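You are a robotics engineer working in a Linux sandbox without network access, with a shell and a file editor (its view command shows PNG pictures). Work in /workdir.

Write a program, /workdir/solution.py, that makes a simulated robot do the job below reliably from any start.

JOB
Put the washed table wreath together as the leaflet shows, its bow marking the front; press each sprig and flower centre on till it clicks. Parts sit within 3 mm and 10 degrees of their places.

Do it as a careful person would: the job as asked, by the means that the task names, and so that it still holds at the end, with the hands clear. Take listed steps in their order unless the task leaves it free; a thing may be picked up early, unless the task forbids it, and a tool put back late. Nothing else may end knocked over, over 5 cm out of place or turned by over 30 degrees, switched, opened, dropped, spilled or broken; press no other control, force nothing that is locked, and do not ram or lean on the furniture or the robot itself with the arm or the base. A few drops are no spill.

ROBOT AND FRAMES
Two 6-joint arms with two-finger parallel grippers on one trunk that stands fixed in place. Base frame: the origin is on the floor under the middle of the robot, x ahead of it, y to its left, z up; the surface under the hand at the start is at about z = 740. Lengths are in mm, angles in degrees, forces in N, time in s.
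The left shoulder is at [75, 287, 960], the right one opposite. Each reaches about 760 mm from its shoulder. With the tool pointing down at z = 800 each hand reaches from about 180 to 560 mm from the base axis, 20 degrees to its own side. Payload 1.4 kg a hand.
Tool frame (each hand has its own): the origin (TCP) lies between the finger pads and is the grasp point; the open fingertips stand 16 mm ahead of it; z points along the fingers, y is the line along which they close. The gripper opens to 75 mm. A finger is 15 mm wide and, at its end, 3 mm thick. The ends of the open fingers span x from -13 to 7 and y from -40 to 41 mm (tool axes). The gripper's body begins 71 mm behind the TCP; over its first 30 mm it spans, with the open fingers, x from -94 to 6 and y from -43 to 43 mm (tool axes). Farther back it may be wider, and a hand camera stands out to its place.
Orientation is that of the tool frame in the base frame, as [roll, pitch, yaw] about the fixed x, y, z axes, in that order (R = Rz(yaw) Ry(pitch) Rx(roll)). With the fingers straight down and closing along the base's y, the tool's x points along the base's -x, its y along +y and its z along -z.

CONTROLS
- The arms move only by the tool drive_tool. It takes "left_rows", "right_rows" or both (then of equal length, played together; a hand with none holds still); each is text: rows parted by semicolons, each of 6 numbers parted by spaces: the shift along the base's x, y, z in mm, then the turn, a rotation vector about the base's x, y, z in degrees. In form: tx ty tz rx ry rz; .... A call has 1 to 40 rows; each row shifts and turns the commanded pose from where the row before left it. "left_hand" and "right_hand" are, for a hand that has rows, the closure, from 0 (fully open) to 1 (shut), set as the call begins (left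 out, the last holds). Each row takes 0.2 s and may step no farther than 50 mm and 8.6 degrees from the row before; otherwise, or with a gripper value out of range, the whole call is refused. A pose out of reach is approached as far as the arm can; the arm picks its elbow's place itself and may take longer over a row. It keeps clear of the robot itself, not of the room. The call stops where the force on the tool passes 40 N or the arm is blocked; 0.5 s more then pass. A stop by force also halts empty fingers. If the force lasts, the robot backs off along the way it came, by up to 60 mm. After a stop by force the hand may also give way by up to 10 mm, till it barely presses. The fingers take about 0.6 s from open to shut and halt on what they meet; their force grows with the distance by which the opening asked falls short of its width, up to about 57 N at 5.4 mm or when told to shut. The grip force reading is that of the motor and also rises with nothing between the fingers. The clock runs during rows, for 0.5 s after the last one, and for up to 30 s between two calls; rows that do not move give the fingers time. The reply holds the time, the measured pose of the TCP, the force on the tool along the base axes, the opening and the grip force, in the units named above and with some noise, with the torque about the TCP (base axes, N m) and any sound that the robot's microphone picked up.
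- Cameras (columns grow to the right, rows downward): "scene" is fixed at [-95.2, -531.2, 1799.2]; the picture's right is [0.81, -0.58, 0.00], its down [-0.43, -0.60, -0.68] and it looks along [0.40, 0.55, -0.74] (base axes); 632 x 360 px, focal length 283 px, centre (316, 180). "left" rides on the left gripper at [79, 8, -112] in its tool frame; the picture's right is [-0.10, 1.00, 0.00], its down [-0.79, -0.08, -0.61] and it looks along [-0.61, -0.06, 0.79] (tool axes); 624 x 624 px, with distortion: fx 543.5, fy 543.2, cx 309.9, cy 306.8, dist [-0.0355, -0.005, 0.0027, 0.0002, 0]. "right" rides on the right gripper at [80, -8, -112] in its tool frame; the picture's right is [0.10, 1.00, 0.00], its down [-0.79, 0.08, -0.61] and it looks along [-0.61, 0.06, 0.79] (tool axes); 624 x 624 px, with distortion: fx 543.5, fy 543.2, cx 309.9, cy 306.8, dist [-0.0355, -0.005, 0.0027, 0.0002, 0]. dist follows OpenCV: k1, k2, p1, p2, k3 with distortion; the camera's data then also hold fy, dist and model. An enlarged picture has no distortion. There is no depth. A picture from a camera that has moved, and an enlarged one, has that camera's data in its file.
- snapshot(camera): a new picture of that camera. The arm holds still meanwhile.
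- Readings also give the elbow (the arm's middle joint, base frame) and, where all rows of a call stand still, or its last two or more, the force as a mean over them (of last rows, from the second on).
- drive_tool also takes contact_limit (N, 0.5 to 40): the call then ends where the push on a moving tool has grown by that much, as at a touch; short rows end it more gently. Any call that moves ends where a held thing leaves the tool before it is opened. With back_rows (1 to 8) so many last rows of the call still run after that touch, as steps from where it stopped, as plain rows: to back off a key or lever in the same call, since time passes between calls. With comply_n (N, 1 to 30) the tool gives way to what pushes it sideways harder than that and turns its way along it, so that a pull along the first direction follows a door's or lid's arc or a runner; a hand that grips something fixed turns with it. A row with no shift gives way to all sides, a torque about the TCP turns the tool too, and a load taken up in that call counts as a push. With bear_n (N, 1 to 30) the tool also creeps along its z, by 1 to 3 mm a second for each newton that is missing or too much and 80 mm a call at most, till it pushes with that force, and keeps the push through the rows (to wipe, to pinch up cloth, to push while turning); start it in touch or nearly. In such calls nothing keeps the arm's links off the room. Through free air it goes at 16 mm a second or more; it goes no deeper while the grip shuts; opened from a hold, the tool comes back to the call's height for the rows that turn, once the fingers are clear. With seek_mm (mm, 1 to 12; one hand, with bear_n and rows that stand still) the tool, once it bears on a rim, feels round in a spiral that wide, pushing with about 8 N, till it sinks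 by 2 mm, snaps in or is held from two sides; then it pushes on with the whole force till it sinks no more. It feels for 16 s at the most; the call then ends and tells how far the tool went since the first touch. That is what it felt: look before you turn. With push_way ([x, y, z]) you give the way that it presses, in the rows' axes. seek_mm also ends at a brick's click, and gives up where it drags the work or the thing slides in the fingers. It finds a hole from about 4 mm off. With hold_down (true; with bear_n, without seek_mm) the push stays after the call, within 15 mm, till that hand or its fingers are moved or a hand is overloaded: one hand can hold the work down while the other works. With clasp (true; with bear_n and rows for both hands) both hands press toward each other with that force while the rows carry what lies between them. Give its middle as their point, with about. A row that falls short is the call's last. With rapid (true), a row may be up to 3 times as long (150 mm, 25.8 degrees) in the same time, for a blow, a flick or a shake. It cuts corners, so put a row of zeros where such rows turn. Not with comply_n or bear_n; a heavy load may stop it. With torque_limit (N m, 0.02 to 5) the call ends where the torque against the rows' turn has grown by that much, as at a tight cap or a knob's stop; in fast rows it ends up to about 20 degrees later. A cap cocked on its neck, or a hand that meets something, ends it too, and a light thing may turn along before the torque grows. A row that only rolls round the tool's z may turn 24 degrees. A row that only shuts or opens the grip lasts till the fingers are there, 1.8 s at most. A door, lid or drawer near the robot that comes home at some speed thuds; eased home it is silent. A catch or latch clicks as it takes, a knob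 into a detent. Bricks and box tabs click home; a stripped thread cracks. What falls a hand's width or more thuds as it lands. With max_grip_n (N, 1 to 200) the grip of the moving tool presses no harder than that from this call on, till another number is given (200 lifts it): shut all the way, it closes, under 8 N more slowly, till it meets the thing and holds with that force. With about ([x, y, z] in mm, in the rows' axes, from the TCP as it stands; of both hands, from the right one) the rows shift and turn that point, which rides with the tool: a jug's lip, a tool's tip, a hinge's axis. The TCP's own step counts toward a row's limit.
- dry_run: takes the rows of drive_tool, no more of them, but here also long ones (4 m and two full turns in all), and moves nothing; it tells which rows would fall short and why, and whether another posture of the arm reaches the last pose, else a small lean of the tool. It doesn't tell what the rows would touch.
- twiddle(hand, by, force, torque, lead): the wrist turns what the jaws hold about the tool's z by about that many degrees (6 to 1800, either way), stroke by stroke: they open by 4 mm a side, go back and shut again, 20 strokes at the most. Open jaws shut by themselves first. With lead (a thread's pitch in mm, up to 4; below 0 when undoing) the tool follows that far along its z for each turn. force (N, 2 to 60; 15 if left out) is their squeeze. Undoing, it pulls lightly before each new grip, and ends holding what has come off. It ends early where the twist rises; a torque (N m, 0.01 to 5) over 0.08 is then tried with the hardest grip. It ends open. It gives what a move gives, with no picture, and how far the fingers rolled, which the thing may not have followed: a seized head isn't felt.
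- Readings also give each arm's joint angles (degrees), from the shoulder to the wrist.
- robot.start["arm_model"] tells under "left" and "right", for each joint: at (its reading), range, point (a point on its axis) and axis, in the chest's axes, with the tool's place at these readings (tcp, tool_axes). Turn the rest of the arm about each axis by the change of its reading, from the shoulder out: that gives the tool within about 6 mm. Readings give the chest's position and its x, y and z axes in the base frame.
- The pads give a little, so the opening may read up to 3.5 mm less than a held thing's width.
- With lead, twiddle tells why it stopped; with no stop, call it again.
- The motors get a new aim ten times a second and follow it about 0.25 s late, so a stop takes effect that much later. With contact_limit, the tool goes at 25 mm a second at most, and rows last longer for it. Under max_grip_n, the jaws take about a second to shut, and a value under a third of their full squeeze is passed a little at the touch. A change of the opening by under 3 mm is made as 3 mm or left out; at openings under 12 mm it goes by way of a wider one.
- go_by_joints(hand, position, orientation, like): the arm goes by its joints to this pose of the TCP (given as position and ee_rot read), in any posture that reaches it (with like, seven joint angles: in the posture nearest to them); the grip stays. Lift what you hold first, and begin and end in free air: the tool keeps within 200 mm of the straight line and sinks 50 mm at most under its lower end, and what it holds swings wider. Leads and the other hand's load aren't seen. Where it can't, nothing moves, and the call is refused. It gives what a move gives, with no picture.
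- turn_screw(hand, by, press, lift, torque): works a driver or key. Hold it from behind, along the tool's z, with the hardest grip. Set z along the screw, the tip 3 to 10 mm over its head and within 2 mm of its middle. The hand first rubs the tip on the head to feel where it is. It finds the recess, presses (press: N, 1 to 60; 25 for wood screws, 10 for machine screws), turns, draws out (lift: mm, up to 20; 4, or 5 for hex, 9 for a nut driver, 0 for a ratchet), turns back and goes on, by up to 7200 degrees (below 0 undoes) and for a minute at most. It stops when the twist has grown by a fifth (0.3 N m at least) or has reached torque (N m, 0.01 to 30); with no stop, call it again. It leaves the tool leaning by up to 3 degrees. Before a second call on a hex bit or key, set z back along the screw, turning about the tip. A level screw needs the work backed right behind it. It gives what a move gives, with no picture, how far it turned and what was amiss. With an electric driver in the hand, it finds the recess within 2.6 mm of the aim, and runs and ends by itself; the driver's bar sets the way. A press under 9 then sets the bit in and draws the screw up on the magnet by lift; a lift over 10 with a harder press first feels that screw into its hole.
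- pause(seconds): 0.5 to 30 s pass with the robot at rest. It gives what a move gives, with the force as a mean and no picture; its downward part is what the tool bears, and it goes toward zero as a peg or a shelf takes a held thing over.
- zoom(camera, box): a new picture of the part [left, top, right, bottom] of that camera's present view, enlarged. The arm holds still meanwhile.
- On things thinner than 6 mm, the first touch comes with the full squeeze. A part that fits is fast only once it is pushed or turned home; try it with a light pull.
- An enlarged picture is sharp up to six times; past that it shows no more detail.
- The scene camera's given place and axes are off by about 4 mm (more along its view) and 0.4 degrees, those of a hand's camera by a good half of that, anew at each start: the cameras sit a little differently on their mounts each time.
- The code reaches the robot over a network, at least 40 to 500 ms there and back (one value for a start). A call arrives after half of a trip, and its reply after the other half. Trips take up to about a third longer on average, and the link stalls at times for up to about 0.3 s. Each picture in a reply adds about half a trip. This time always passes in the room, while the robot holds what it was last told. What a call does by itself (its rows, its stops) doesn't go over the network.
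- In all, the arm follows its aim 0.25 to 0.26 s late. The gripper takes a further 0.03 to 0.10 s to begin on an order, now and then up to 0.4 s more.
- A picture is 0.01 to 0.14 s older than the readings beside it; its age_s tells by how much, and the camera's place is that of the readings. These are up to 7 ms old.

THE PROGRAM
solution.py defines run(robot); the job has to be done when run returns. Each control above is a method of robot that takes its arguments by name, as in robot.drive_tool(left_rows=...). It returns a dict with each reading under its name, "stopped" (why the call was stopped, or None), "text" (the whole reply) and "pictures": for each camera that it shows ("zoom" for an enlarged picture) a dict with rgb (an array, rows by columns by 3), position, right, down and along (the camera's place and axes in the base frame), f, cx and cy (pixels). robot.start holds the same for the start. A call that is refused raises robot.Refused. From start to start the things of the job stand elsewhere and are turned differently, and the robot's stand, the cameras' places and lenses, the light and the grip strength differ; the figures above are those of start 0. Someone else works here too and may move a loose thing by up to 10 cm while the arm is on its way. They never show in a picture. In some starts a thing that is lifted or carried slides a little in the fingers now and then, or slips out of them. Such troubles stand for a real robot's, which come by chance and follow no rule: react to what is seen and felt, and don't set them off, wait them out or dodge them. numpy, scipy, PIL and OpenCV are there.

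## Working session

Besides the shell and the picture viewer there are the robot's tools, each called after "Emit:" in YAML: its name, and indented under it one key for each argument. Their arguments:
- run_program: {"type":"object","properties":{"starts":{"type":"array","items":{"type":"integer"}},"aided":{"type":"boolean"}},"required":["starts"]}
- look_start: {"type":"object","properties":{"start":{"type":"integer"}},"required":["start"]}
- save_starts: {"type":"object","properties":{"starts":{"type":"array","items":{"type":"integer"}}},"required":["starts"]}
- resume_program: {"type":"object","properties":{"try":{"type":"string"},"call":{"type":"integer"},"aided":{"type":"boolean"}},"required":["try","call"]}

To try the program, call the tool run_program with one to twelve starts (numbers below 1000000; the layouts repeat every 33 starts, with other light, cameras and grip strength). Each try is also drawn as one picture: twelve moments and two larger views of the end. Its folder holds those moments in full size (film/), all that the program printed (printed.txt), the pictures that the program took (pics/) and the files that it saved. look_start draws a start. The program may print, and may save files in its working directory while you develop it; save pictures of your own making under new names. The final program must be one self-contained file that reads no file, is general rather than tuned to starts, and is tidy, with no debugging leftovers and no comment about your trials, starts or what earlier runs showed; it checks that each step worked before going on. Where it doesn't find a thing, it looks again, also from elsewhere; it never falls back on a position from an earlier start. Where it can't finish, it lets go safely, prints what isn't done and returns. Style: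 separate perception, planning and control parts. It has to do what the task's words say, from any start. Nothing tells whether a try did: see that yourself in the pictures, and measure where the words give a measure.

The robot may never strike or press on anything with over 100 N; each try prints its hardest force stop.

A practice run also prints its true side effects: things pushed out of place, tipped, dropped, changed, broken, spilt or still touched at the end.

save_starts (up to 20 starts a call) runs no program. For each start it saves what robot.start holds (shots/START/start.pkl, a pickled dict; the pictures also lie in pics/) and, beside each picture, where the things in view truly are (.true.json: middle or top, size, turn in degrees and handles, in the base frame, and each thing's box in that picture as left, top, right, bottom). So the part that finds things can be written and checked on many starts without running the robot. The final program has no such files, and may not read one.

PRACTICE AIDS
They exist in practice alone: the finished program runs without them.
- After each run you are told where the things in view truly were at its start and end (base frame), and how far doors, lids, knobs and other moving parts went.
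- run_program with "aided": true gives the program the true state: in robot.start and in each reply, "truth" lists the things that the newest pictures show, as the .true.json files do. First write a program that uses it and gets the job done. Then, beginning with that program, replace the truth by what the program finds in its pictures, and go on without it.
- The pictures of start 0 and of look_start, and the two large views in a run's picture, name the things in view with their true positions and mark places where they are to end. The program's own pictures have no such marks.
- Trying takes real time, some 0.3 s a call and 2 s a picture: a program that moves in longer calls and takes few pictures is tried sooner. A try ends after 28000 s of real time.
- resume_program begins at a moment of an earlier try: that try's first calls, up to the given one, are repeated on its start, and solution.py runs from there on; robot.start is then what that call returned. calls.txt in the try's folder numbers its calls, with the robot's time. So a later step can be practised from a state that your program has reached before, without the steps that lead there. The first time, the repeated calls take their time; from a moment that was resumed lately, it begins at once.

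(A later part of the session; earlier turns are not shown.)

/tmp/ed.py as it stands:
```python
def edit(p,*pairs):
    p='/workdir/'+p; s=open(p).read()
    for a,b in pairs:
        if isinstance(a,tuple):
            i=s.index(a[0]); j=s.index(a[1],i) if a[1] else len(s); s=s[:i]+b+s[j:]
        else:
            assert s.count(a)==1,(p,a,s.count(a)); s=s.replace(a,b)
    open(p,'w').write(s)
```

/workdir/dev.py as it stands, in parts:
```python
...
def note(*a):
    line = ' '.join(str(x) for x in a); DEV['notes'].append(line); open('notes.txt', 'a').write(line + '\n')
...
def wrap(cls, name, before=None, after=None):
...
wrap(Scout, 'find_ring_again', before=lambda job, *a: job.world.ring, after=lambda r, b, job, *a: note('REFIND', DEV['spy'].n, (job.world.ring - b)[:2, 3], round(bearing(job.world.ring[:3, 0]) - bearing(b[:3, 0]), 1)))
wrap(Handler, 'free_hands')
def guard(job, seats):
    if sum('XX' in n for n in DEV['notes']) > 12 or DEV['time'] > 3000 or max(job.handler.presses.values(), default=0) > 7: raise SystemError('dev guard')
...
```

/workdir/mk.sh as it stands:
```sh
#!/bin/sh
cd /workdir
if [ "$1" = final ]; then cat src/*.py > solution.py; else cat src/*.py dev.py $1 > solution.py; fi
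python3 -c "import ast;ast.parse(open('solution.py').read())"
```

```bash
cd /workdir && python3 - <<'E'
exec(open('/tmp/ed.py').read())
edit('dev.py',("wrap(Handler, 'free_hands')","wrap(Handler, 'free_hands')\nwrap(None, 'find_table_end', after=lambda r, b, *a: note('table end', r))"))
E
sh mk.sh && cat /tmp/sumr.py
```

```text
import sys,re,glob
for run in sys.argv[1:]:
  for f in sorted(glob.glob('/workdir/runs/'+run+'*/notes.txt')):
    L=open(f).read().split('\n'); print('==',f.split('/')[3]); err=None
    for l in L:
        l=re.sub(r' +',' ',l.replace('est-true','').replace('np.float64','')).replace('[ ','[').replace(' ]',']'); show=False
        if l.startswith('ERRAND'): err=l; show=False
        elif l.startswith(' inhand'):
            v=re.findall(r'\[([^\]]*)\]',l); w=float(l.split()[2])
            show=w<0.35 or 'False' in l or (len(v)>2 and 6<max(abs(float(x)) for x in v[0].split()+v[1].split())<40)
        elif l.startswith(' aim'): show='False' in l or float(re.search(r'\(\d, ([\d.]+)\) d',l).group(1))<0.45 or '(1, 0.' in l
        elif l.startswith(' engage'):
            show='False' in l or l.count('[')>8; l=l[:18]+f' n{l.count("[")} '+l[-60:]
        elif l.startswith(' press'):
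            show='False' in l or l.count('[')>6; l=re.sub(r'\[[-\d.]+ [-\d.]+ ','[',l)
        elif l.startswith((' look',' pick')): show='False' in l
        elif l.startswith((' !',' XX','search','REFIND',' set_down','FINAL')): show=True
        elif l.startswith('survey'): show=int(l.split()[1])>90 or l.count(': 4')!=3 or l.count(': 2')!=2
        if show:
            if err: print(err[7:120]); err=None
            print('  ',l[:170])
```

Emit:
run_program:
  starts: [26,31,32,65,98,131,64,59,57,58,61,62]
  aided: true

```text
start 26: the program ran to its end; ended at 1865 s after 813 calls; force stops 0; side effects: none; picture: runs/027_start26/film.png
truly, at the start (base frame, mm): wreath ring middle [488.0, 41.0, 779.0], turned -92.0 degrees; plastic flower middle [603.0, -260.0, 758.0], turned -90.0 degrees; battery candle middle [410.0, -159.0, 797.0], turned -90.0 degrees; berry sprig middle [585.0, 439.0, 759.0], turned -135.0 degrees; flower centre middle [643.0, -360.0, 748.0], turned 41.0 degrees; leaf sprig middle [657.0, 387.0, 757.0], turned -81.0 degrees; berry sprig middle [452.0, 359.0, 759.0], turned -14.0 degrees; flower centre middle [400.0, -407.0, 748.0], turned 129.0 degrees; leaf sprig middle [502.0, 392.0, 759.0], turned -115.0 degrees; berry sprig middle [578.0, 368.0, 759.0], turned 64.0 degrees; flower centre middle [554.0, -374.0, 748.0], turned 12.0 degrees; leaf sprig middle [429.0, 429.0, 759.0], turned -101.0 degrees; berry sprig middle [370.0, 487.0, 760.0], turned -29.0 degrees; flower centre middle [491.0, -344.0, 748.0], turned 89.0 degrees; leaf sprig middle [479.0, 484.0, 759.0], turned 78.0 degrees; tea towel middle [100.0, -525.0, 999.0], its own corners [[315.0, -519.0, 847.0], [-103.0, -513.0, 833.0], [-112.0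, -532.0, 852.0], [295.0, -541.0, 835.0]], 6% lying open
truly, at the end (base frame, mm): wreath ring middle [488.0, 41.0, 779.0], turned -92.0 degrees; plastic flower middle [552.0, 101.0, 806.0], turned -61.0 degrees; plastic flower middle [547.0, -24.0, 806.0], turned -63.0 degrees; plastic flower middle [427.0, 105.0, 806.0], turned -64.0 degrees; battery candle middle [488.0, 40.0, 803.0], turned -62.0 degrees; berry sprig middle [507.0, -45.0, 797.0], turned -30.0 degrees; flower centre middle [548.0, -24.0, 816.0], turned 84.0 degrees; leaf sprig middle [513.0, 125.0, 797.0], turned 134.0 degrees; berry sprig middle [402.0, 21.0, 797.0], turned 155.0 degrees; leaf sprig middle [403.0, 66.0, 797.0], turned 42.0 degrees; berry sprig middle [468.0, 126.0, 797.0], turned 59.0 degrees; flower centre middle [427.0, 105.0, 816.0], turned 69.0 degrees; berry sprig middle [573.0, 60.0, 797.0], turned -29.0 degrees; flower centre middle [552.0, 101.0, 816.0], turned 132.0 degrees; leaf sprig middle [572.0, 15.0, 797.0], turned 134.0 degrees; tea towel middle [100.0, -525.0, 999.0], its own corners [[315.0, -519.0, 847.0], [-103.0, -513.0, 833.0], [-112.0, -532.0, 852.0], [295.0, -541.0, 835.0]], 6% lying open
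cpu 89 wall 2045 views 173 calls 813 [1, 4, 4, 4, 4]

start 31: the program ran to its end; ended at 1806 s after 816 calls; force stops 0; side effects: none; picture: runs/027_start31/film.png
truly, at the start (base frame, mm): wreath ring middle [531.0, 88.0, 779.0], turned -22.0 degrees; plastic flower middle [643.0, -189.0, 758.0], turned -92.0 degrees; plastic flower middle [639.0, -279.0, 758.0], turned -92.0 degrees; plastic flower middle [561.0, -276.0, 758.0], turned -92.0 degrees; plastic flower middle [565.0, -186.0, 758.0], turned -92.0 degrees; battery candle middle [412.0, -221.0, 797.0], turned -152.0 degrees; berry sprig middle [651.0, 524.0, 755.0], turned 89.0 degrees; flower centre middle [441.0, -458.0, 748.0], turned 118.0 degrees; leaf sprig middle [649.0, 347.0, 774.0], turned -17.0 degrees; berry sprig middle [577.0, 348.0, 774.0], turned 20.0 degrees; flower centre middle [678.0, -395.0, 748.0], turned -134.0 degrees; leaf sprig middle [578.0, 432.0, 774.0], turned 94.0 degrees; berry sprig middle [522.0, 355.0, 760.0], turned 95.0 degrees; flower centre middle [561.0, -425.0, 748.0], turned -23.0 degrees; leaf sprig middle [433.0, 351.0, 774.0], turned -155.0 degrees; berry sprig middle [416.0, 466.0, 760.0], turned 0.0 degrees
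truly, at the end (base frame, mm): wreath ring middle [531.0, 88.0, 779.0], turned -22.0 degrees; plastic flower middle [497.0, 169.0, 806.0], turned -74.0 degrees; plastic flower middle [611.0, 122.0, 806.0], turned -60.0 degrees; plastic flower middle [564.0, 6.0, 806.0], turned -55.0 degrees; plastic flower middle [449.0, 54.0, 806.0], turned -26.0 degrees; battery candle middle [531.0, 87.0, 803.0], turned -129.0 degrees; berry sprig middle [618.0, 77.0, 797.0], turned 146.0 degrees; flower centre middle [612.0, 122.0, 816.0], turned -173.0 degrees; leaf sprig middle [584.0, 158.0, 797.0], turned -25.0 degrees; berry sprig middle [443.0, 99.0, 797.0], turned -1.0 degrees; leaf sprig middle [477.0, 18.0, 797.0], turned 42.0 degrees; berry sprig middle [542.0, 175.0, 797.0], turned -59.0 degrees; leaf sprig middle [461.0, 141.0, 797.0], turned -147.0 degrees; berry sprig middle [520.0, 0.0, 797.0], turned -21.0 degrees; leaf sprig middle [601.0, 34.0, 797.0], turned -68.0 degrees; tea towel middle [150.0, -575.0, 999.0], its own corners [[365.0, -569.0, 847.0], [-53.0, -563.0, 833.0], [-62.0, -582.0, 852.0], [345.0, -591.0, 835.0]], 6% lying open
cpu 111 wall 1917 views 198 calls 816 [1, 4, 4, 4, 4]

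start 32: the program ran to its end; ended at 1858 s after 842 calls; force stops 0; side effects: none; picture: runs/027_start32/film.png
truly, at the start (base frame, mm): wreath ring middle [484.0, 75.0, 779.0], turned -84.0 degrees; plastic flower middle [627.0, -167.0, 758.0], turned -91.0 degrees; plastic flower middle [625.0, -257.0, 758.0], turned -91.0 degrees; plastic flower middle [547.0, -256.0, 758.0], turned -91.0 degrees; plastic flower middle [549.0, -166.0, 758.0], turned -91.0 degrees; battery candle middle [434.0, -154.0, 797.0], turned -91.0 degrees; berry sprig middle [782.0, 408.0, 756.0], turned 36.0 degrees; flower centre middle [424.0, -368.0, 748.0], turned 110.0 degrees; berry sprig middle [540.0, 357.0, 759.0], turned 57.0 degrees; flower centre middle [592.0, -360.0, 748.0], turned 49.0 degrees; berry sprig middle [459.0, 393.0, 774.0], turned 132.0 degrees; flower centre middle [543.0, -341.0, 748.0], turned 171.0 degrees; leaf sprig middle [397.0, 435.0, 759.0], turned 5.0 degrees; berry sprig middle [405.0, 495.0, 759.0], turned 27.0 degrees; flower centre middle [499.0, -349.0, 748.0], turned 87.0 degrees; tea towel middle [100.0, -525.0, 999.0], its own corners [[315.0, -519.0, 847.0], [-103.0, -513.0, 833.0], [-112.0, -532.0, 852.0], [295.0, -541.0, 835.0]], 6% lying open
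truly, at the end (base frame, mm): wreath ring middle [483.0, 75.0, 779.0], turned -84.0 degrees; plastic flower middle [539.0, 143.0, 806.0], turned -49.0 degrees; plastic flower middle [551.0, 19.0, 806.0], turned -56.0 degrees; plastic flower middle [427.0, 7.0, 806.0], turned -99.0 degrees; plastic flower middle [415.0, 131.0, 806.0], turned -58.0 degrees; battery candle middle [484.0, 76.0, 803.0], turned -70.0 degrees; berry sprig middle [566.0, 106.0, 797.0], turned -55.0 degrees; leaf sprig middle [498.0, 162.0, 797.0], turned -132.0 degrees; berry sprig middle [514.0, -7.0, 797.0], turned -39.0 degrees; flower centre middle [415.0, 131.0, 816.0], turned 114.0 degrees; leaf sprig middle [570.0, 61.0, 797.0], turned -54.0 degrees; berry sprig middle [401.0, 44.0, 797.0], turned 82.0 degrees; flower centre middle [539.0, 143.0, 816.0], turned -169.0 degrees; leaf sprig middle [397.0, 90.0, 797.0], turned -162.0 degrees; berry sprig middle [453.0, 158.0, 797.0], turned -57.0 degrees; flower centre middle [551.0, 19.0, 816.0], turned 138.0 degrees
cpu 119 wall 2069 views 178 calls 842 [1, 4, 4, 4, 4]

start 65: the program ran to its end; ended at 2060 s after 920 calls; force stops 0; side effects: none; picture: runs/027_start65/film.png
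truly, at the start (base frame, mm): wreath ring middle [484.0, 75.0, 779.0], turned -84.0 degrees; plastic flower middle [627.0, -167.0, 758.0], turned -91.0 degrees; plastic flower middle [625.0, -257.0, 758.0], turned -91.0 degrees; plastic flower middle [547.0, -256.0, 758.0], turned -91.0 degrees; plastic flower middle [549.0, -166.0, 758.0], turned -91.0 degrees; battery candle middle [434.0, -154.0, 797.0], turned -91.0 degrees; berry sprig middle [782.0, 408.0, 756.0], turned 36.0 degrees; flower centre middle [424.0, -368.0, 748.0], turned 110.0 degrees; leaf sprig middle [634.0, 387.0, 774.0], turned -107.0 degrees; berry sprig middle [540.0, 357.0, 759.0], turned 57.0 degrees; flower centre middle [592.0, -360.0, 748.0], turned 49.0 degrees; leaf sprig middle [549.0, 457.0, 759.0], turned -49.0 degrees; berry sprig middle [459.0, 393.0, 774.0], turned 132.0 degrees; flower centre middle [543.0, -341.0, 748.0], turned 171.0 degrees; leaf sprig middle [397.0, 435.0, 759.0], turned 5.0 degrees; berry sprig middle [405.0, 495.0, 759.0], turned 27.0 degrees
truly, at the end (base frame, mm): wreath ring middle [483.0, 75.0, 779.0], turned -84.0 degrees; plastic flower middle [539.0, 144.0, 806.0], turned -61.0 degrees; plastic flower middle [551.0, 19.0, 806.0], turned -56.0 degrees; plastic flower middle [428.0, 7.0, 806.0], turned -100.0 degrees; plastic flower middle [415.0, 131.0, 806.0], turned -56.0 degrees; battery candle middle [484.0, 75.0, 803.0], turned -70.0 degrees; berry sprig middle [566.0, 106.0, 797.0], turned -110.0 degrees; leaf sprig middle [570.0, 61.0, 797.0], turned -25.0 degrees; berry sprig middle [401.0, 44.0, 797.0], turned 32.0 degrees; flower centre middle [416.0, 131.0, 816.0], turned 114.0 degrees; leaf sprig middle [498.0, 162.0, 797.0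], turned -83.0 degrees; berry sprig middle [453.0, 158.0, 797.0], turned 18.0 degrees; flower centre middle [539.0, 143.0, 816.0], turned -169.0 degrees; leaf sprig middle [397.0, 90.0, 797.0], turned -160.0 degrees; berry sprig middle [514.0, -7.0, 797.0], turned -57.0 degrees; flower centre middle [551.0, 19.0, 816.0], turned 139.0 degrees
cpu 180 wall 2278 views 230 calls 920 [1, 4, 4, 4, 4]

start 98: the program ran to its end; ended at 2185 s after 889 calls; force stops 0; side effects: none; picture: runs/027_start98/film.png
truly, at the start (base frame, mm): wreath ring middle [484.0, 75.0, 779.0], turned -84.0 degrees; plastic flower middle [549.0, -166.0, 758.0], turned -91.0 degrees; battery candle middle [434.0, -154.0, 797.0], turned -91.0 degrees; flower centre middle [424.0, -368.0, 748.0], turned 110.0 degrees; leaf sprig middle [634.0, 387.0, 774.0], turned -107.0 degrees; berry sprig middle [540.0, 357.0, 759.0], turned 57.0 degrees; flower centre middle [592.0, -360.0, 748.0], turned 49.0 degrees; leaf sprig middle [549.0, 457.0, 759.0], turned -49.0 degrees; berry sprig middle [459.0, 393.0, 774.0], turned 132.0 degrees; flower centre middle [543.0, -341.0, 748.0], turned 171.0 degrees; leaf sprig middle [397.0, 435.0, 759.0], turned 5.0 degrees; berry sprig middle [405.0, 495.0, 759.0], turned 27.0 degrees; flower centre middle [499.0, -349.0, 748.0], turned 87.0 degrees; leaf sprig middle [454.0, 453.0, 759.0], turned -118.0 degrees; tea towel middle [100.0, -525.0, 999.0], its own corners [[315.0, -519.0, 847.0], [-103.0, -513.0, 833.0], [-112.0, -532.0, 852.0], [295.0, -541.0, 835.0]], 6% lying open; white drying tray middle [495.0, 435.0, 748.0], turned -90.0 degrees
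truly, at the end (base frame, mm): wreath ring middle [483.0, 75.0, 779.0], turned -84.0 degrees; plastic flower middle [539.0, 143.0, 806.0], turned -48.0 degrees; plastic flower middle [551.0, 19.0, 806.0], turned -55.0 degrees; plastic flower middle [415.0, 131.0, 806.0], turned -57.0 degrees; battery candle middle [483.0, 75.0, 803.0], turned -70.0 degrees; berry sprig middle [566.0, 106.0, 797.0], turned -99.0 degrees; berry sprig middle [514.0, -7.0, 797.0], turned -53.0 degrees; flower centre middle [415.0, 131.0, 816.0], turned 114.0 degrees; leaf sprig middle [498.0, 162.0, 797.0], turned -85.0 degrees; berry sprig middle [401.0, 44.0, 797.0], turned 79.0 degrees; flower centre middle [539.0, 143.0, 816.0], turned -169.0 degrees; leaf sprig middle [570.0, 61.0, 797.0], turned 171.0 degrees; berry sprig middle [453.0, 158.0, 797.0], turned -51.0 degrees; flower centre middle [551.0, 19.0, 816.0], turned 139.0 degrees; leaf sprig middle [397.0, 90.0, 797.0], turned 109.0 degrees; tea towel middle [100.0, -525.0, 999.0], its own corners [[315.0, -519.0, 847.0], [-103.0, -513.0, 833.0], [-112.0, -532.0, 852.0], [295.0, -541.0, 835.0]], 6% lying open
cpu 156 wall 2527 views 206 calls 889 [1, 4, 4, 4, 4]

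start 131: the program ran to its end; ended at 1881 s after 845 calls; force stops 0; side effects: none; picture: runs/027_start131/film.png
truly, at the start (base frame, mm): wreath ring middle [484.0, 75.0, 779.0], turned -84.0 degrees; plastic flower middle [627.0, -167.0, 758.0], turned -91.0 degrees; plastic flower middle [625.0, -257.0, 758.0], turned -91.0 degrees; plastic flower middle [547.0, -256.0, 758.0], turned -91.0 degrees; plastic flower middle [549.0, -166.0, 758.0], turned -91.0 degrees; battery candle middle [434.0, -154.0, 797.0], turned -91.0 degrees; berry sprig middle [782.0, 408.0, 756.0], turned 36.0 degrees; flower centre middle [424.0, -368.0, 748.0], turned 110.0 degrees; leaf sprig middle [634.0, 387.0, 774.0], turned -107.0 degrees; berry sprig middle [540.0, 357.0, 759.0], turned 57.0 degrees; flower centre middle [592.0, -360.0, 748.0], turned 49.0 degrees; leaf sprig middle [549.0, 457.0, 759.0], turned -49.0 degrees; berry sprig middle [459.0, 393.0, 774.0], turned 132.0 degrees; flower centre middle [543.0, -341.0, 748.0], turned 171.0 degrees; leaf sprig middle [397.0, 435.0, 759.0], turned 5.0 degrees; berry sprig middle [405.0, 495.0, 759.0], turned 27.0 degrees
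truly, at the end (base frame, mm): wreath ring middle [483.0, 75.0, 779.0], turned -84.0 degrees; plastic flower middle [539.0, 143.0, 806.0], turned -74.0 degrees; plastic flower middle [551.0, 19.0, 806.0], turned -55.0 degrees; plastic flower middle [428.0, 7.0, 806.0], turned -99.0 degrees; plastic flower middle [415.0, 131.0, 806.0], turned -59.0 degrees; battery candle middle [482.0, 75.0, 803.0], turned -70.0 degrees; berry sprig middle [566.0, 106.0, 797.0], turned -114.0 degrees; flower centre middle [539.0, 143.0, 816.0], turned -165.0 degrees; leaf sprig middle [498.0, 162.0, 797.0], turned -131.0 degrees; berry sprig middle [515.0, -7.0, 797.0], turned -56.0 degrees; flower centre middle [415.0, 131.0, 816.0], turned 115.0 degrees; leaf sprig middle [570.0, 61.0, 797.0], turned -56.0 degrees; berry sprig middle [401.0, 44.0, 797.0], turned 76.0 degrees; flower centre middle [552.0, 19.0, 816.0], turned -154.0 degrees; leaf sprig middle [397.0, 89.0, 797.0], turned -160.0 degrees; berry sprig middle [452.0, 158.0, 797.0], turned -55.0 degrees
cpu 129 wall 2026 views 204 calls 845 [1, 4, 4, 4, 4]

start 64: the program ran to its end; ended at 1765 s after 818 calls; force stops 0; side effects: none; picture: runs/027_start64/film.png
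truly, at the start (base frame, mm): wreath ring middle [531.0, 88.0, 779.0], turned -22.0 degrees; plastic flower middle [643.0, -189.0, 758.0], turned -92.0 degrees; plastic flower middle [639.0, -279.0, 758.0], turned -92.0 degrees; plastic flower middle [561.0, -275.0, 758.0], turned -92.0 degrees; plastic flower middle [565.0, -185.0, 758.0], turned -92.0 degrees; battery candle middle [412.0, -221.0, 797.0], turned -152.0 degrees; berry sprig middle [650.0, 525.0, 755.0], turned 89.0 degrees; flower centre middle [441.0, -458.0, 748.0], turned 118.0 degrees; leaf sprig middle [649.0, 347.0, 774.0], turned -17.0 degrees; berry sprig middle [577.0, 348.0, 774.0], turned 20.0 degrees; flower centre middle [678.0, -395.0, 748.0], turned -134.0 degrees; leaf sprig middle [578.0, 432.0, 774.0], turned 94.0 degrees; berry sprig middle [522.0, 355.0, 760.0], turned 95.0 degrees; flower centre middle [561.0, -425.0, 748.0], turned -23.0 degrees; leaf sprig middle [433.0, 351.0, 774.0], turned -155.0 degrees; berry sprig middle [416.0, 466.0, 760.0], turned 0.0 degrees
truly, at the end (base frame, mm): wreath ring middle [531.0, 88.0, 779.0], turned -22.0 degrees; plastic flower middle [496.0, 169.0, 806.0], turned -60.0 degrees; plastic flower middle [612.0, 122.0, 806.0], turned -60.0 degrees; plastic flower middle [564.0, 7.0, 806.0], turned -54.0 degrees; plastic flower middle [449.0, 54.0, 806.0], turned -25.0 degrees; battery candle middle [530.0, 87.0, 803.0], turned -129.0 degrees; berry sprig middle [618.0, 77.0, 797.0], turned 145.0 degrees; flower centre middle [612.0, 122.0, 816.0], turned -173.0 degrees; leaf sprig middle [584.0, 158.0, 797.0], turned -23.0 degrees; berry sprig middle [443.0, 99.0, 797.0], turned -4.0 degrees; leaf sprig middle [477.0, 18.0,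 797.0], turned 41.0 degrees; berry sprig middle [542.0, 175.0, 797.0], turned -36.0 degrees; leaf sprig middle [460.0, 141.0, 797.0], turned -131.0 degrees; berry sprig middle [520.0, 1.0, 797.0], turned -21.0 degrees; leaf sprig middle [601.0, 35.0, 797.0], turned -41.0 degrees; white drying tray middle [529.0, -231.0, 750.0], turned -93.0 degrees
cpu 113 wall 1889 views 194 calls 818 [1, 4, 4, 4, 4]

start 59: the program ran to its end; ended at 1914 s after 848 calls; force stops 0; side effects: none; picture: runs/027_start59/film.png
truly, at the start (base frame, mm): wreath ring middle [488.0, 41.0, 779.0], turned -92.0 degrees; plastic flower middle [603.0, -170.0, 758.0], turned -90.0 degrees; plastic flower middle [603.0, -260.0, 758.0], turned -90.0 degrees; plastic flower middle [525.0, -170.0, 758.0], turned -90.0 degrees; battery candle middle [410.0, -159.0, 797.0], turned -90.0 degrees; berry sprig middle [585.0, 439.0, 759.0], turned -135.0 degrees; leaf sprig middle [657.0, 387.0, 757.0], turned -81.0 degrees; berry sprig middle [452.0, 359.0, 759.0], turned -14.0 degrees; leaf sprig middle [502.0, 392.0, 759.0], turned -115.0 degrees; berry sprig middle [578.0, 368.0, 759.0], turned 64.0 degrees; flower centre middle [554.0, -374.0, 748.0], turned 12.0 degrees; leaf sprig middle [429.0, 429.0, 759.0], turned -101.0 degrees; berry sprig middle [370.0, 487.0, 760.0], turned -29.0 degrees; flower centre middle [491.0, -344.0, 748.0], turned 89.0 degrees; leaf sprig middle [479.0, 484.0, 759.0], turned 78.0 degrees; white drying tray middle [495.0, -215.0, 750.0], turned -90.0 degrees
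truly, at the end (base frame, mm): wreath ring middle [488.0, 41.0, 779.0], turned -92.0 degrees; plastic flower middle [552.0, 101.0, 806.0], turned -64.0 degrees; plastic flower middle [547.0, -24.0, 806.0], turned -63.0 degrees; plastic flower middle [423.0, -19.0, 806.0], turned -123.0 degrees; plastic flower middle [428.0, 105.0, 806.0], turned -66.0 degrees; battery candle middle [487.0, 40.0, 803.0], turned -61.0 degrees; berry sprig middle [468.0, 126.0, 797.0], turned -106.0 degrees; flower centre middle [548.0, -24.0, 816.0], turned 85.0 degrees; leaf sprig middle [513.0, 125.0, 797.0], turned 122.0 degrees; berry sprig middle [402.0, 21.0, 797.0], turned 147.0 degrees; leaf sprig middle [462.0, -44.0, 797.0], turned -2.0 degrees; berry sprig middle [507.0, -45.0, 797.0], turned 45.0 degrees; flower centre middle [428.0, 105.0, 816.0], turned 66.0 degrees; leaf sprig middle [403.0, 66.0, 797.0], turned 147.0 degrees; berry sprig middle [573.0, 60.0, 797.0], turned 31.0 degrees; flower centre middle [552.0, 101.0, 816.0], turned 131.0 degrees
cpu 101 wall 2127 views 177 calls 848 [1, 4, 4, 4, 4]

start 57: the program ran to its end; ended at 1711 s after 748 calls; force stops 0; side effects: none; picture: runs/027_start57/film.png
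truly, at the start (base frame, mm): wreath ring middle [482.0, -35.0, 779.0], turned 116.0 degrees; plastic flower middle [616.0, -311.0, 758.0], turned -92.0 degrees; plastic flower middle [613.0, -401.0, 758.0], turned -92.0 degrees; plastic flower middle [535.0, -399.0, 758.0], turned -92.0 degrees; plastic flower middle [538.0, -309.0, 758.0], turned -92.0 degrees; battery candle middle [423.0, -294.0, 797.0], turned -92.0 degrees; berry sprig middle [732.0, 228.0, 756.0], turned 51.0 degrees; flower centre middle [609.0, -503.0, 748.0], turned 21.0 degrees; leaf sprig middle [598.0, 368.0, 759.0], turned -93.0 degrees; berry sprig middle [535.0, 215.0, 760.0], turned 154.0 degrees; flower centre middle [493.0, -445.0, 752.0], turned -77.0 degrees; leaf sprig middle [555.0, 321.0, 759.0], turned 135.0 degrees; berry sprig middle [469.0, 270.0, 759.0], turned 92.0 degrees; flower centre middle [456.0, -495.0, 748.0], turned -58.0 degrees; leaf sprig middle [418.0, 251.0, 759.0], turned -9.0 degrees; berry sprig middle [387.0, 327.0, 774.0], turned -117.0 degrees
truly, at the end (base frame, mm): wreath ring middle [482.0, -35.0, 779.0], turned 117.0 degrees; plastic flower middle [510.0, 49.0, 806.0], turned -95.0 degrees; plastic flower middle [566.0, -63.0, 806.0], turned -13.0 degrees; plastic flower middle [454.0, -118.0, 806.0], turned -58.0 degrees; plastic flower middle [399.0, -7.0, 806.0], turned -51.0 degrees; battery candle middle [483.0, -34.0, 803.0], turned -50.0 degrees; berry sprig middle [541.0, -100.0, 797.0], turned 176.0 degrees; flower centre middle [566.0, -62.0, 816.0], turned 61.0 degrees; leaf sprig middle [569.0, -17.0, 797.0], turned 160.0 degrees; berry sprig middle [417.0, -93.0, 797.0], turned 116.0 degrees; flower centre middle [510.0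, 49.0, 816.0], turned 56.0 degrees; leaf sprig middle [500.0, -121.0, 797.0], turned 28.0 degrees; berry sprig middle [548.0, 24.0, 797.0], turned -50.0 degrees; flower centre middle [399.0, -7.0, 816.0], turned -2.0 degrees; leaf sprig middle [465.0, 52.0, 797.0], turned -77.0 degrees; berry sprig middle [424.0, 31.0, 797.0], turned -151.0 degrees
cpu 103 wall 2030 views 167 calls 748 [1, 4, 4, 4, 4]

start 58: the program ran to its end; ended at 1803 s after 775 calls; force stops 0; side effects: none; picture: runs/027_start58/film.png
truly, at the start (base frame, mm): wreath ring middle [480.0, 29.0, 779.0], turned -160.0 degrees; plastic flower middle [601.0, -271.0, 758.0], turned -89.0 degrees; plastic flower middle [602.0, -361.0, 758.0], turned -89.0 degrees; plastic flower middle [524.0, -362.0, 758.0], turned -89.0 degrees; plastic flower middle [523.0, -272.0, 758.0], turned -89.0 degrees; battery candle middle [383.0, -252.0, 797.0], turned 136.0 degrees; berry sprig middle [605.0, 401.0, 759.0], turned 10.0 degrees; flower centre middle [445.0, -404.0, 752.0], turned 83.0 degrees; leaf sprig middle [701.0, 291.0, 756.0], turned 11.0 degrees; berry sprig middle [533.0, 253.0, 759.0], turned 32.0 degrees; flower centre middle [665.0, -396.0, 748.0], turned 143.0 degrees; leaf sprig middle [531.0, 377.0, 774.0], turned 95.0 degrees; berry sprig middle [456.0, 272.0, 759.0], turned 53.0 degrees; flower centre middle [386.0, -395.0, 752.0], turned 102.0 degrees; leaf sprig middle [370.0, 302.0, 759.0], turned -10.0 degrees; berry sprig middle [363.0, 422.0, 760.0], turned -89.0 degrees
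truly, at the end (base frame, mm): wreath ring middle [480.0, 29.0, 779.0], turned -160.0 degrees; plastic flower middle [559.0, -9.0, 806.0], turned -39.0 degrees; plastic flower middle [517.0, 109.0, 806.0], turned -85.0 degrees; plastic flower middle [400.0, 66.0, 806.0], turned -20.0 degrees; plastic flower middle [443.0, -51.0, 806.0], turned -98.0 degrees; battery candle middle [480.0, 28.0, 803.0], turned 171.0 degrees; berry sprig middle [429.0, 101.0, 797.0], turned -161.0 degrees; flower centre middle [517.0, 109.0, 816.0], turned -155.0 degrees; leaf sprig middle [488.0, -59.0, 797.0], turned 110.0 degrees; berry sprig middle [531.0, -43.0, 797.0], turned 155.0 degrees; flower centre middle [560.0, -8.0, 816.0], turned 180.0 degrees; leaf sprig middle [472.0, 116.0, 797.0], turned 55.0 degrees; berry sprig middle [408.0, -22.0, 797.0], turned 49.0 degrees; flower centre middle [443.0, -51.0, 816.0], turned -148.0 degrees; leaf sprig middle [392.0, 21.0, 797.0], turned 142.0 degrees; berry sprig middle [552.0, 79.0, 797.0], turned -25.0 degrees
cpu 93 wall 2147 views 171 calls 775 [1, 4, 4, 4, 4]

start 61: the program ran to its end; ended at 1775 s after 759 calls; force stops 0; side effects: none; picture: runs/027_start61/film.png
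truly, at the start (base frame, mm): wreath ring middle [398.0, 38.0, 779.0], turned 26.0 degrees; plastic flower middle [492.0, -204.0, 758.0], turned -90.0 degrees; plastic flower middle [492.0, -294.0, 758.0], turned -90.0 degrees; plastic flower middle [414.0, -294.0, 758.0], turned -90.0 degrees; plastic flower middle [414.0, -204.0, 758.0], turned -90.0 degrees; battery candle middle [283.0, -412.0, 793.0], turned -8.0 degrees; berry sprig middle [505.0, 401.0, 774.0], turned -95.0 degrees; flower centre middle [289.0, -269.0, 752.0], turned -169.0 degrees; leaf sprig middle [513.0, 339.0, 760.0], turned -178.0 degrees; berry sprig middle [406.0, 292.0, 759.0], turned 141.0 degrees; flower centre middle [341.0, -379.0, 748.0], turned -134.0 degrees; leaf sprig middle [456.0, 402.0, 759.0], turned 6.0 degrees; berry sprig middle [360.0, 349.0, 759.0], turned -88.0 degrees; flower centre middle [413.0, -401.0, 748.0], turned 119.0 degrees; leaf sprig middle [302.0, 402.0, 759.0], turned -125.0 degrees; berry sprig middle [261.0, 503.0, 757.0], turned 152.0 degrees
truly, at the end (base frame, mm): wreath ring middle [398.0, 38.0, 779.0], turned 26.0 degrees; plastic flower middle [481.0, 9.0, 806.0], turned -34.0 degrees; plastic flower middle [370.0, -45.0, 806.0], turned -93.0 degrees; plastic flower middle [314.0, 66.0, 806.0], turned -33.0 degrees; plastic flower middle [426.0, 121.0, 806.0], turned -62.0 degrees; battery candle middle [399.0, 37.0, 803.0], turned 94.0 degrees; berry sprig middle [340.0, 104.0, 797.0], turned -144.0 degrees; flower centre middle [426.0, 121.0, 816.0], turned -68.0 degrees; leaf sprig middle [415.0, -48.0, 797.0], turned 90.0 degrees; berry sprig middle [464.0, 96.0, 797.0], turned 42.0 degrees; flower centre middle [481.0, 10.0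, 816.0], turned -33.0 degrees; leaf sprig middle [484.0, 55.0, 797.0], turned 39.0 degrees; berry sprig middle [456.0, -28.0, 797.0], turned 67.0 degrees; flower centre middle [370.0, -46.0, 816.0], turned 175.0 degrees; leaf sprig middle [381.0, 124.0, 797.0], turned 146.0 degrees; berry sprig middle [332.0, -20.0, 797.0], turned 70.0 degrees
cpu 105 wall 2152 views 169 calls 759 [1, 4, 4, 4, 4]

start 62: the program ran to its end; ended at 1705 s after 768 calls; force stops 0; side effects: none; picture: runs/027_start62/film.png
truly, at the start (base frame, mm): wreath ring middle [373.0, -88.0, 779.0], turned 10.0 degrees; plastic flower middle [503.0, -320.0, 758.0], turned -90.0 degrees; plastic flower middle [503.0, -410.0, 758.0], turned -90.0 degrees; plastic flower middle [425.0, -410.0, 758.0], turned -90.0 degrees; plastic flower middle [425.0, -320.0, 758.0], turned -90.0 degrees; battery candle middle [298.0, -321.0, 797.0], turned -129.0 degrees; berry sprig middle [501.0, 352.0, 759.0], turned -130.0 degrees; flower centre middle [288.0, -488.0, 748.0], turned -84.0 degrees; leaf sprig middle [503.0, 243.0, 774.0], turned -16.0 degrees; berry sprig middle [445.0, 255.0, 759.0], turned -129.0 degrees; flower centre middle [469.0, -496.0, 748.0], turned -23.0 degrees; leaf sprig middle [379.0, 210.0, 759.0], turned -43.0 degrees; berry sprig middle [425.0, 215.0, 759.0], turned 36.0 degrees; flower centre middle [336.0, -514.0, 748.0], turned -121.0 degrees; leaf sprig middle [288.0, 345.0, 760.0], turned -109.0 degrees; flower centre middle [539.0, -493.0, 748.0], turned -116.0 degrees
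truly, at the end (base frame, mm): wreath ring middle [373.0, -88.0, 779.0], turned 10.0 degrees; plastic flower middle [445.0, -139.0, 806.0], turned -20.0 degrees; plastic flower middle [423.0, -16.0, 806.0], turned -100.0 degrees; plastic flower middle [301.0, -38.0, 806.0], turned -28.0 degrees; plastic flower middle [322.0, -161.0, 806.0], turned -111.0 degrees; battery candle middle [373.0, -88.0, 803.0], turned -105.0 degrees; berry sprig middle [410.0, -168.0, 797.0], turned 131.0 degrees; flower centre middle [423.0, -16.0, 816.0], turned 48.0 degrees; leaf sprig middle [380.0, -1.0, 797.0], turned -40.0 degrees; berry sprig middle [293.0, -126.0, 797.0], turned -159.0 degrees; flower centre middle [301.0, -38.0, 816.0], turned 62.0 degrees; leaf sprig middle [365.0, -176.0, 797.0], turned 10.0 degrees; berry sprig middle [452.0, -51.0, 797.0], turned -81.0 degrees; flower centre middle [322.0, -160.0, 816.0], turned -51.0 degrees; leaf sprig middle [460.0, -96.0, 797.0], turned -41.0 degrees; berry sprig middle [335.0, -9.0, 797.0], turned 20.0 degrees
cpu 107 wall 1909 views 171 calls 768 [1, 4, 4, 4, 4]
```

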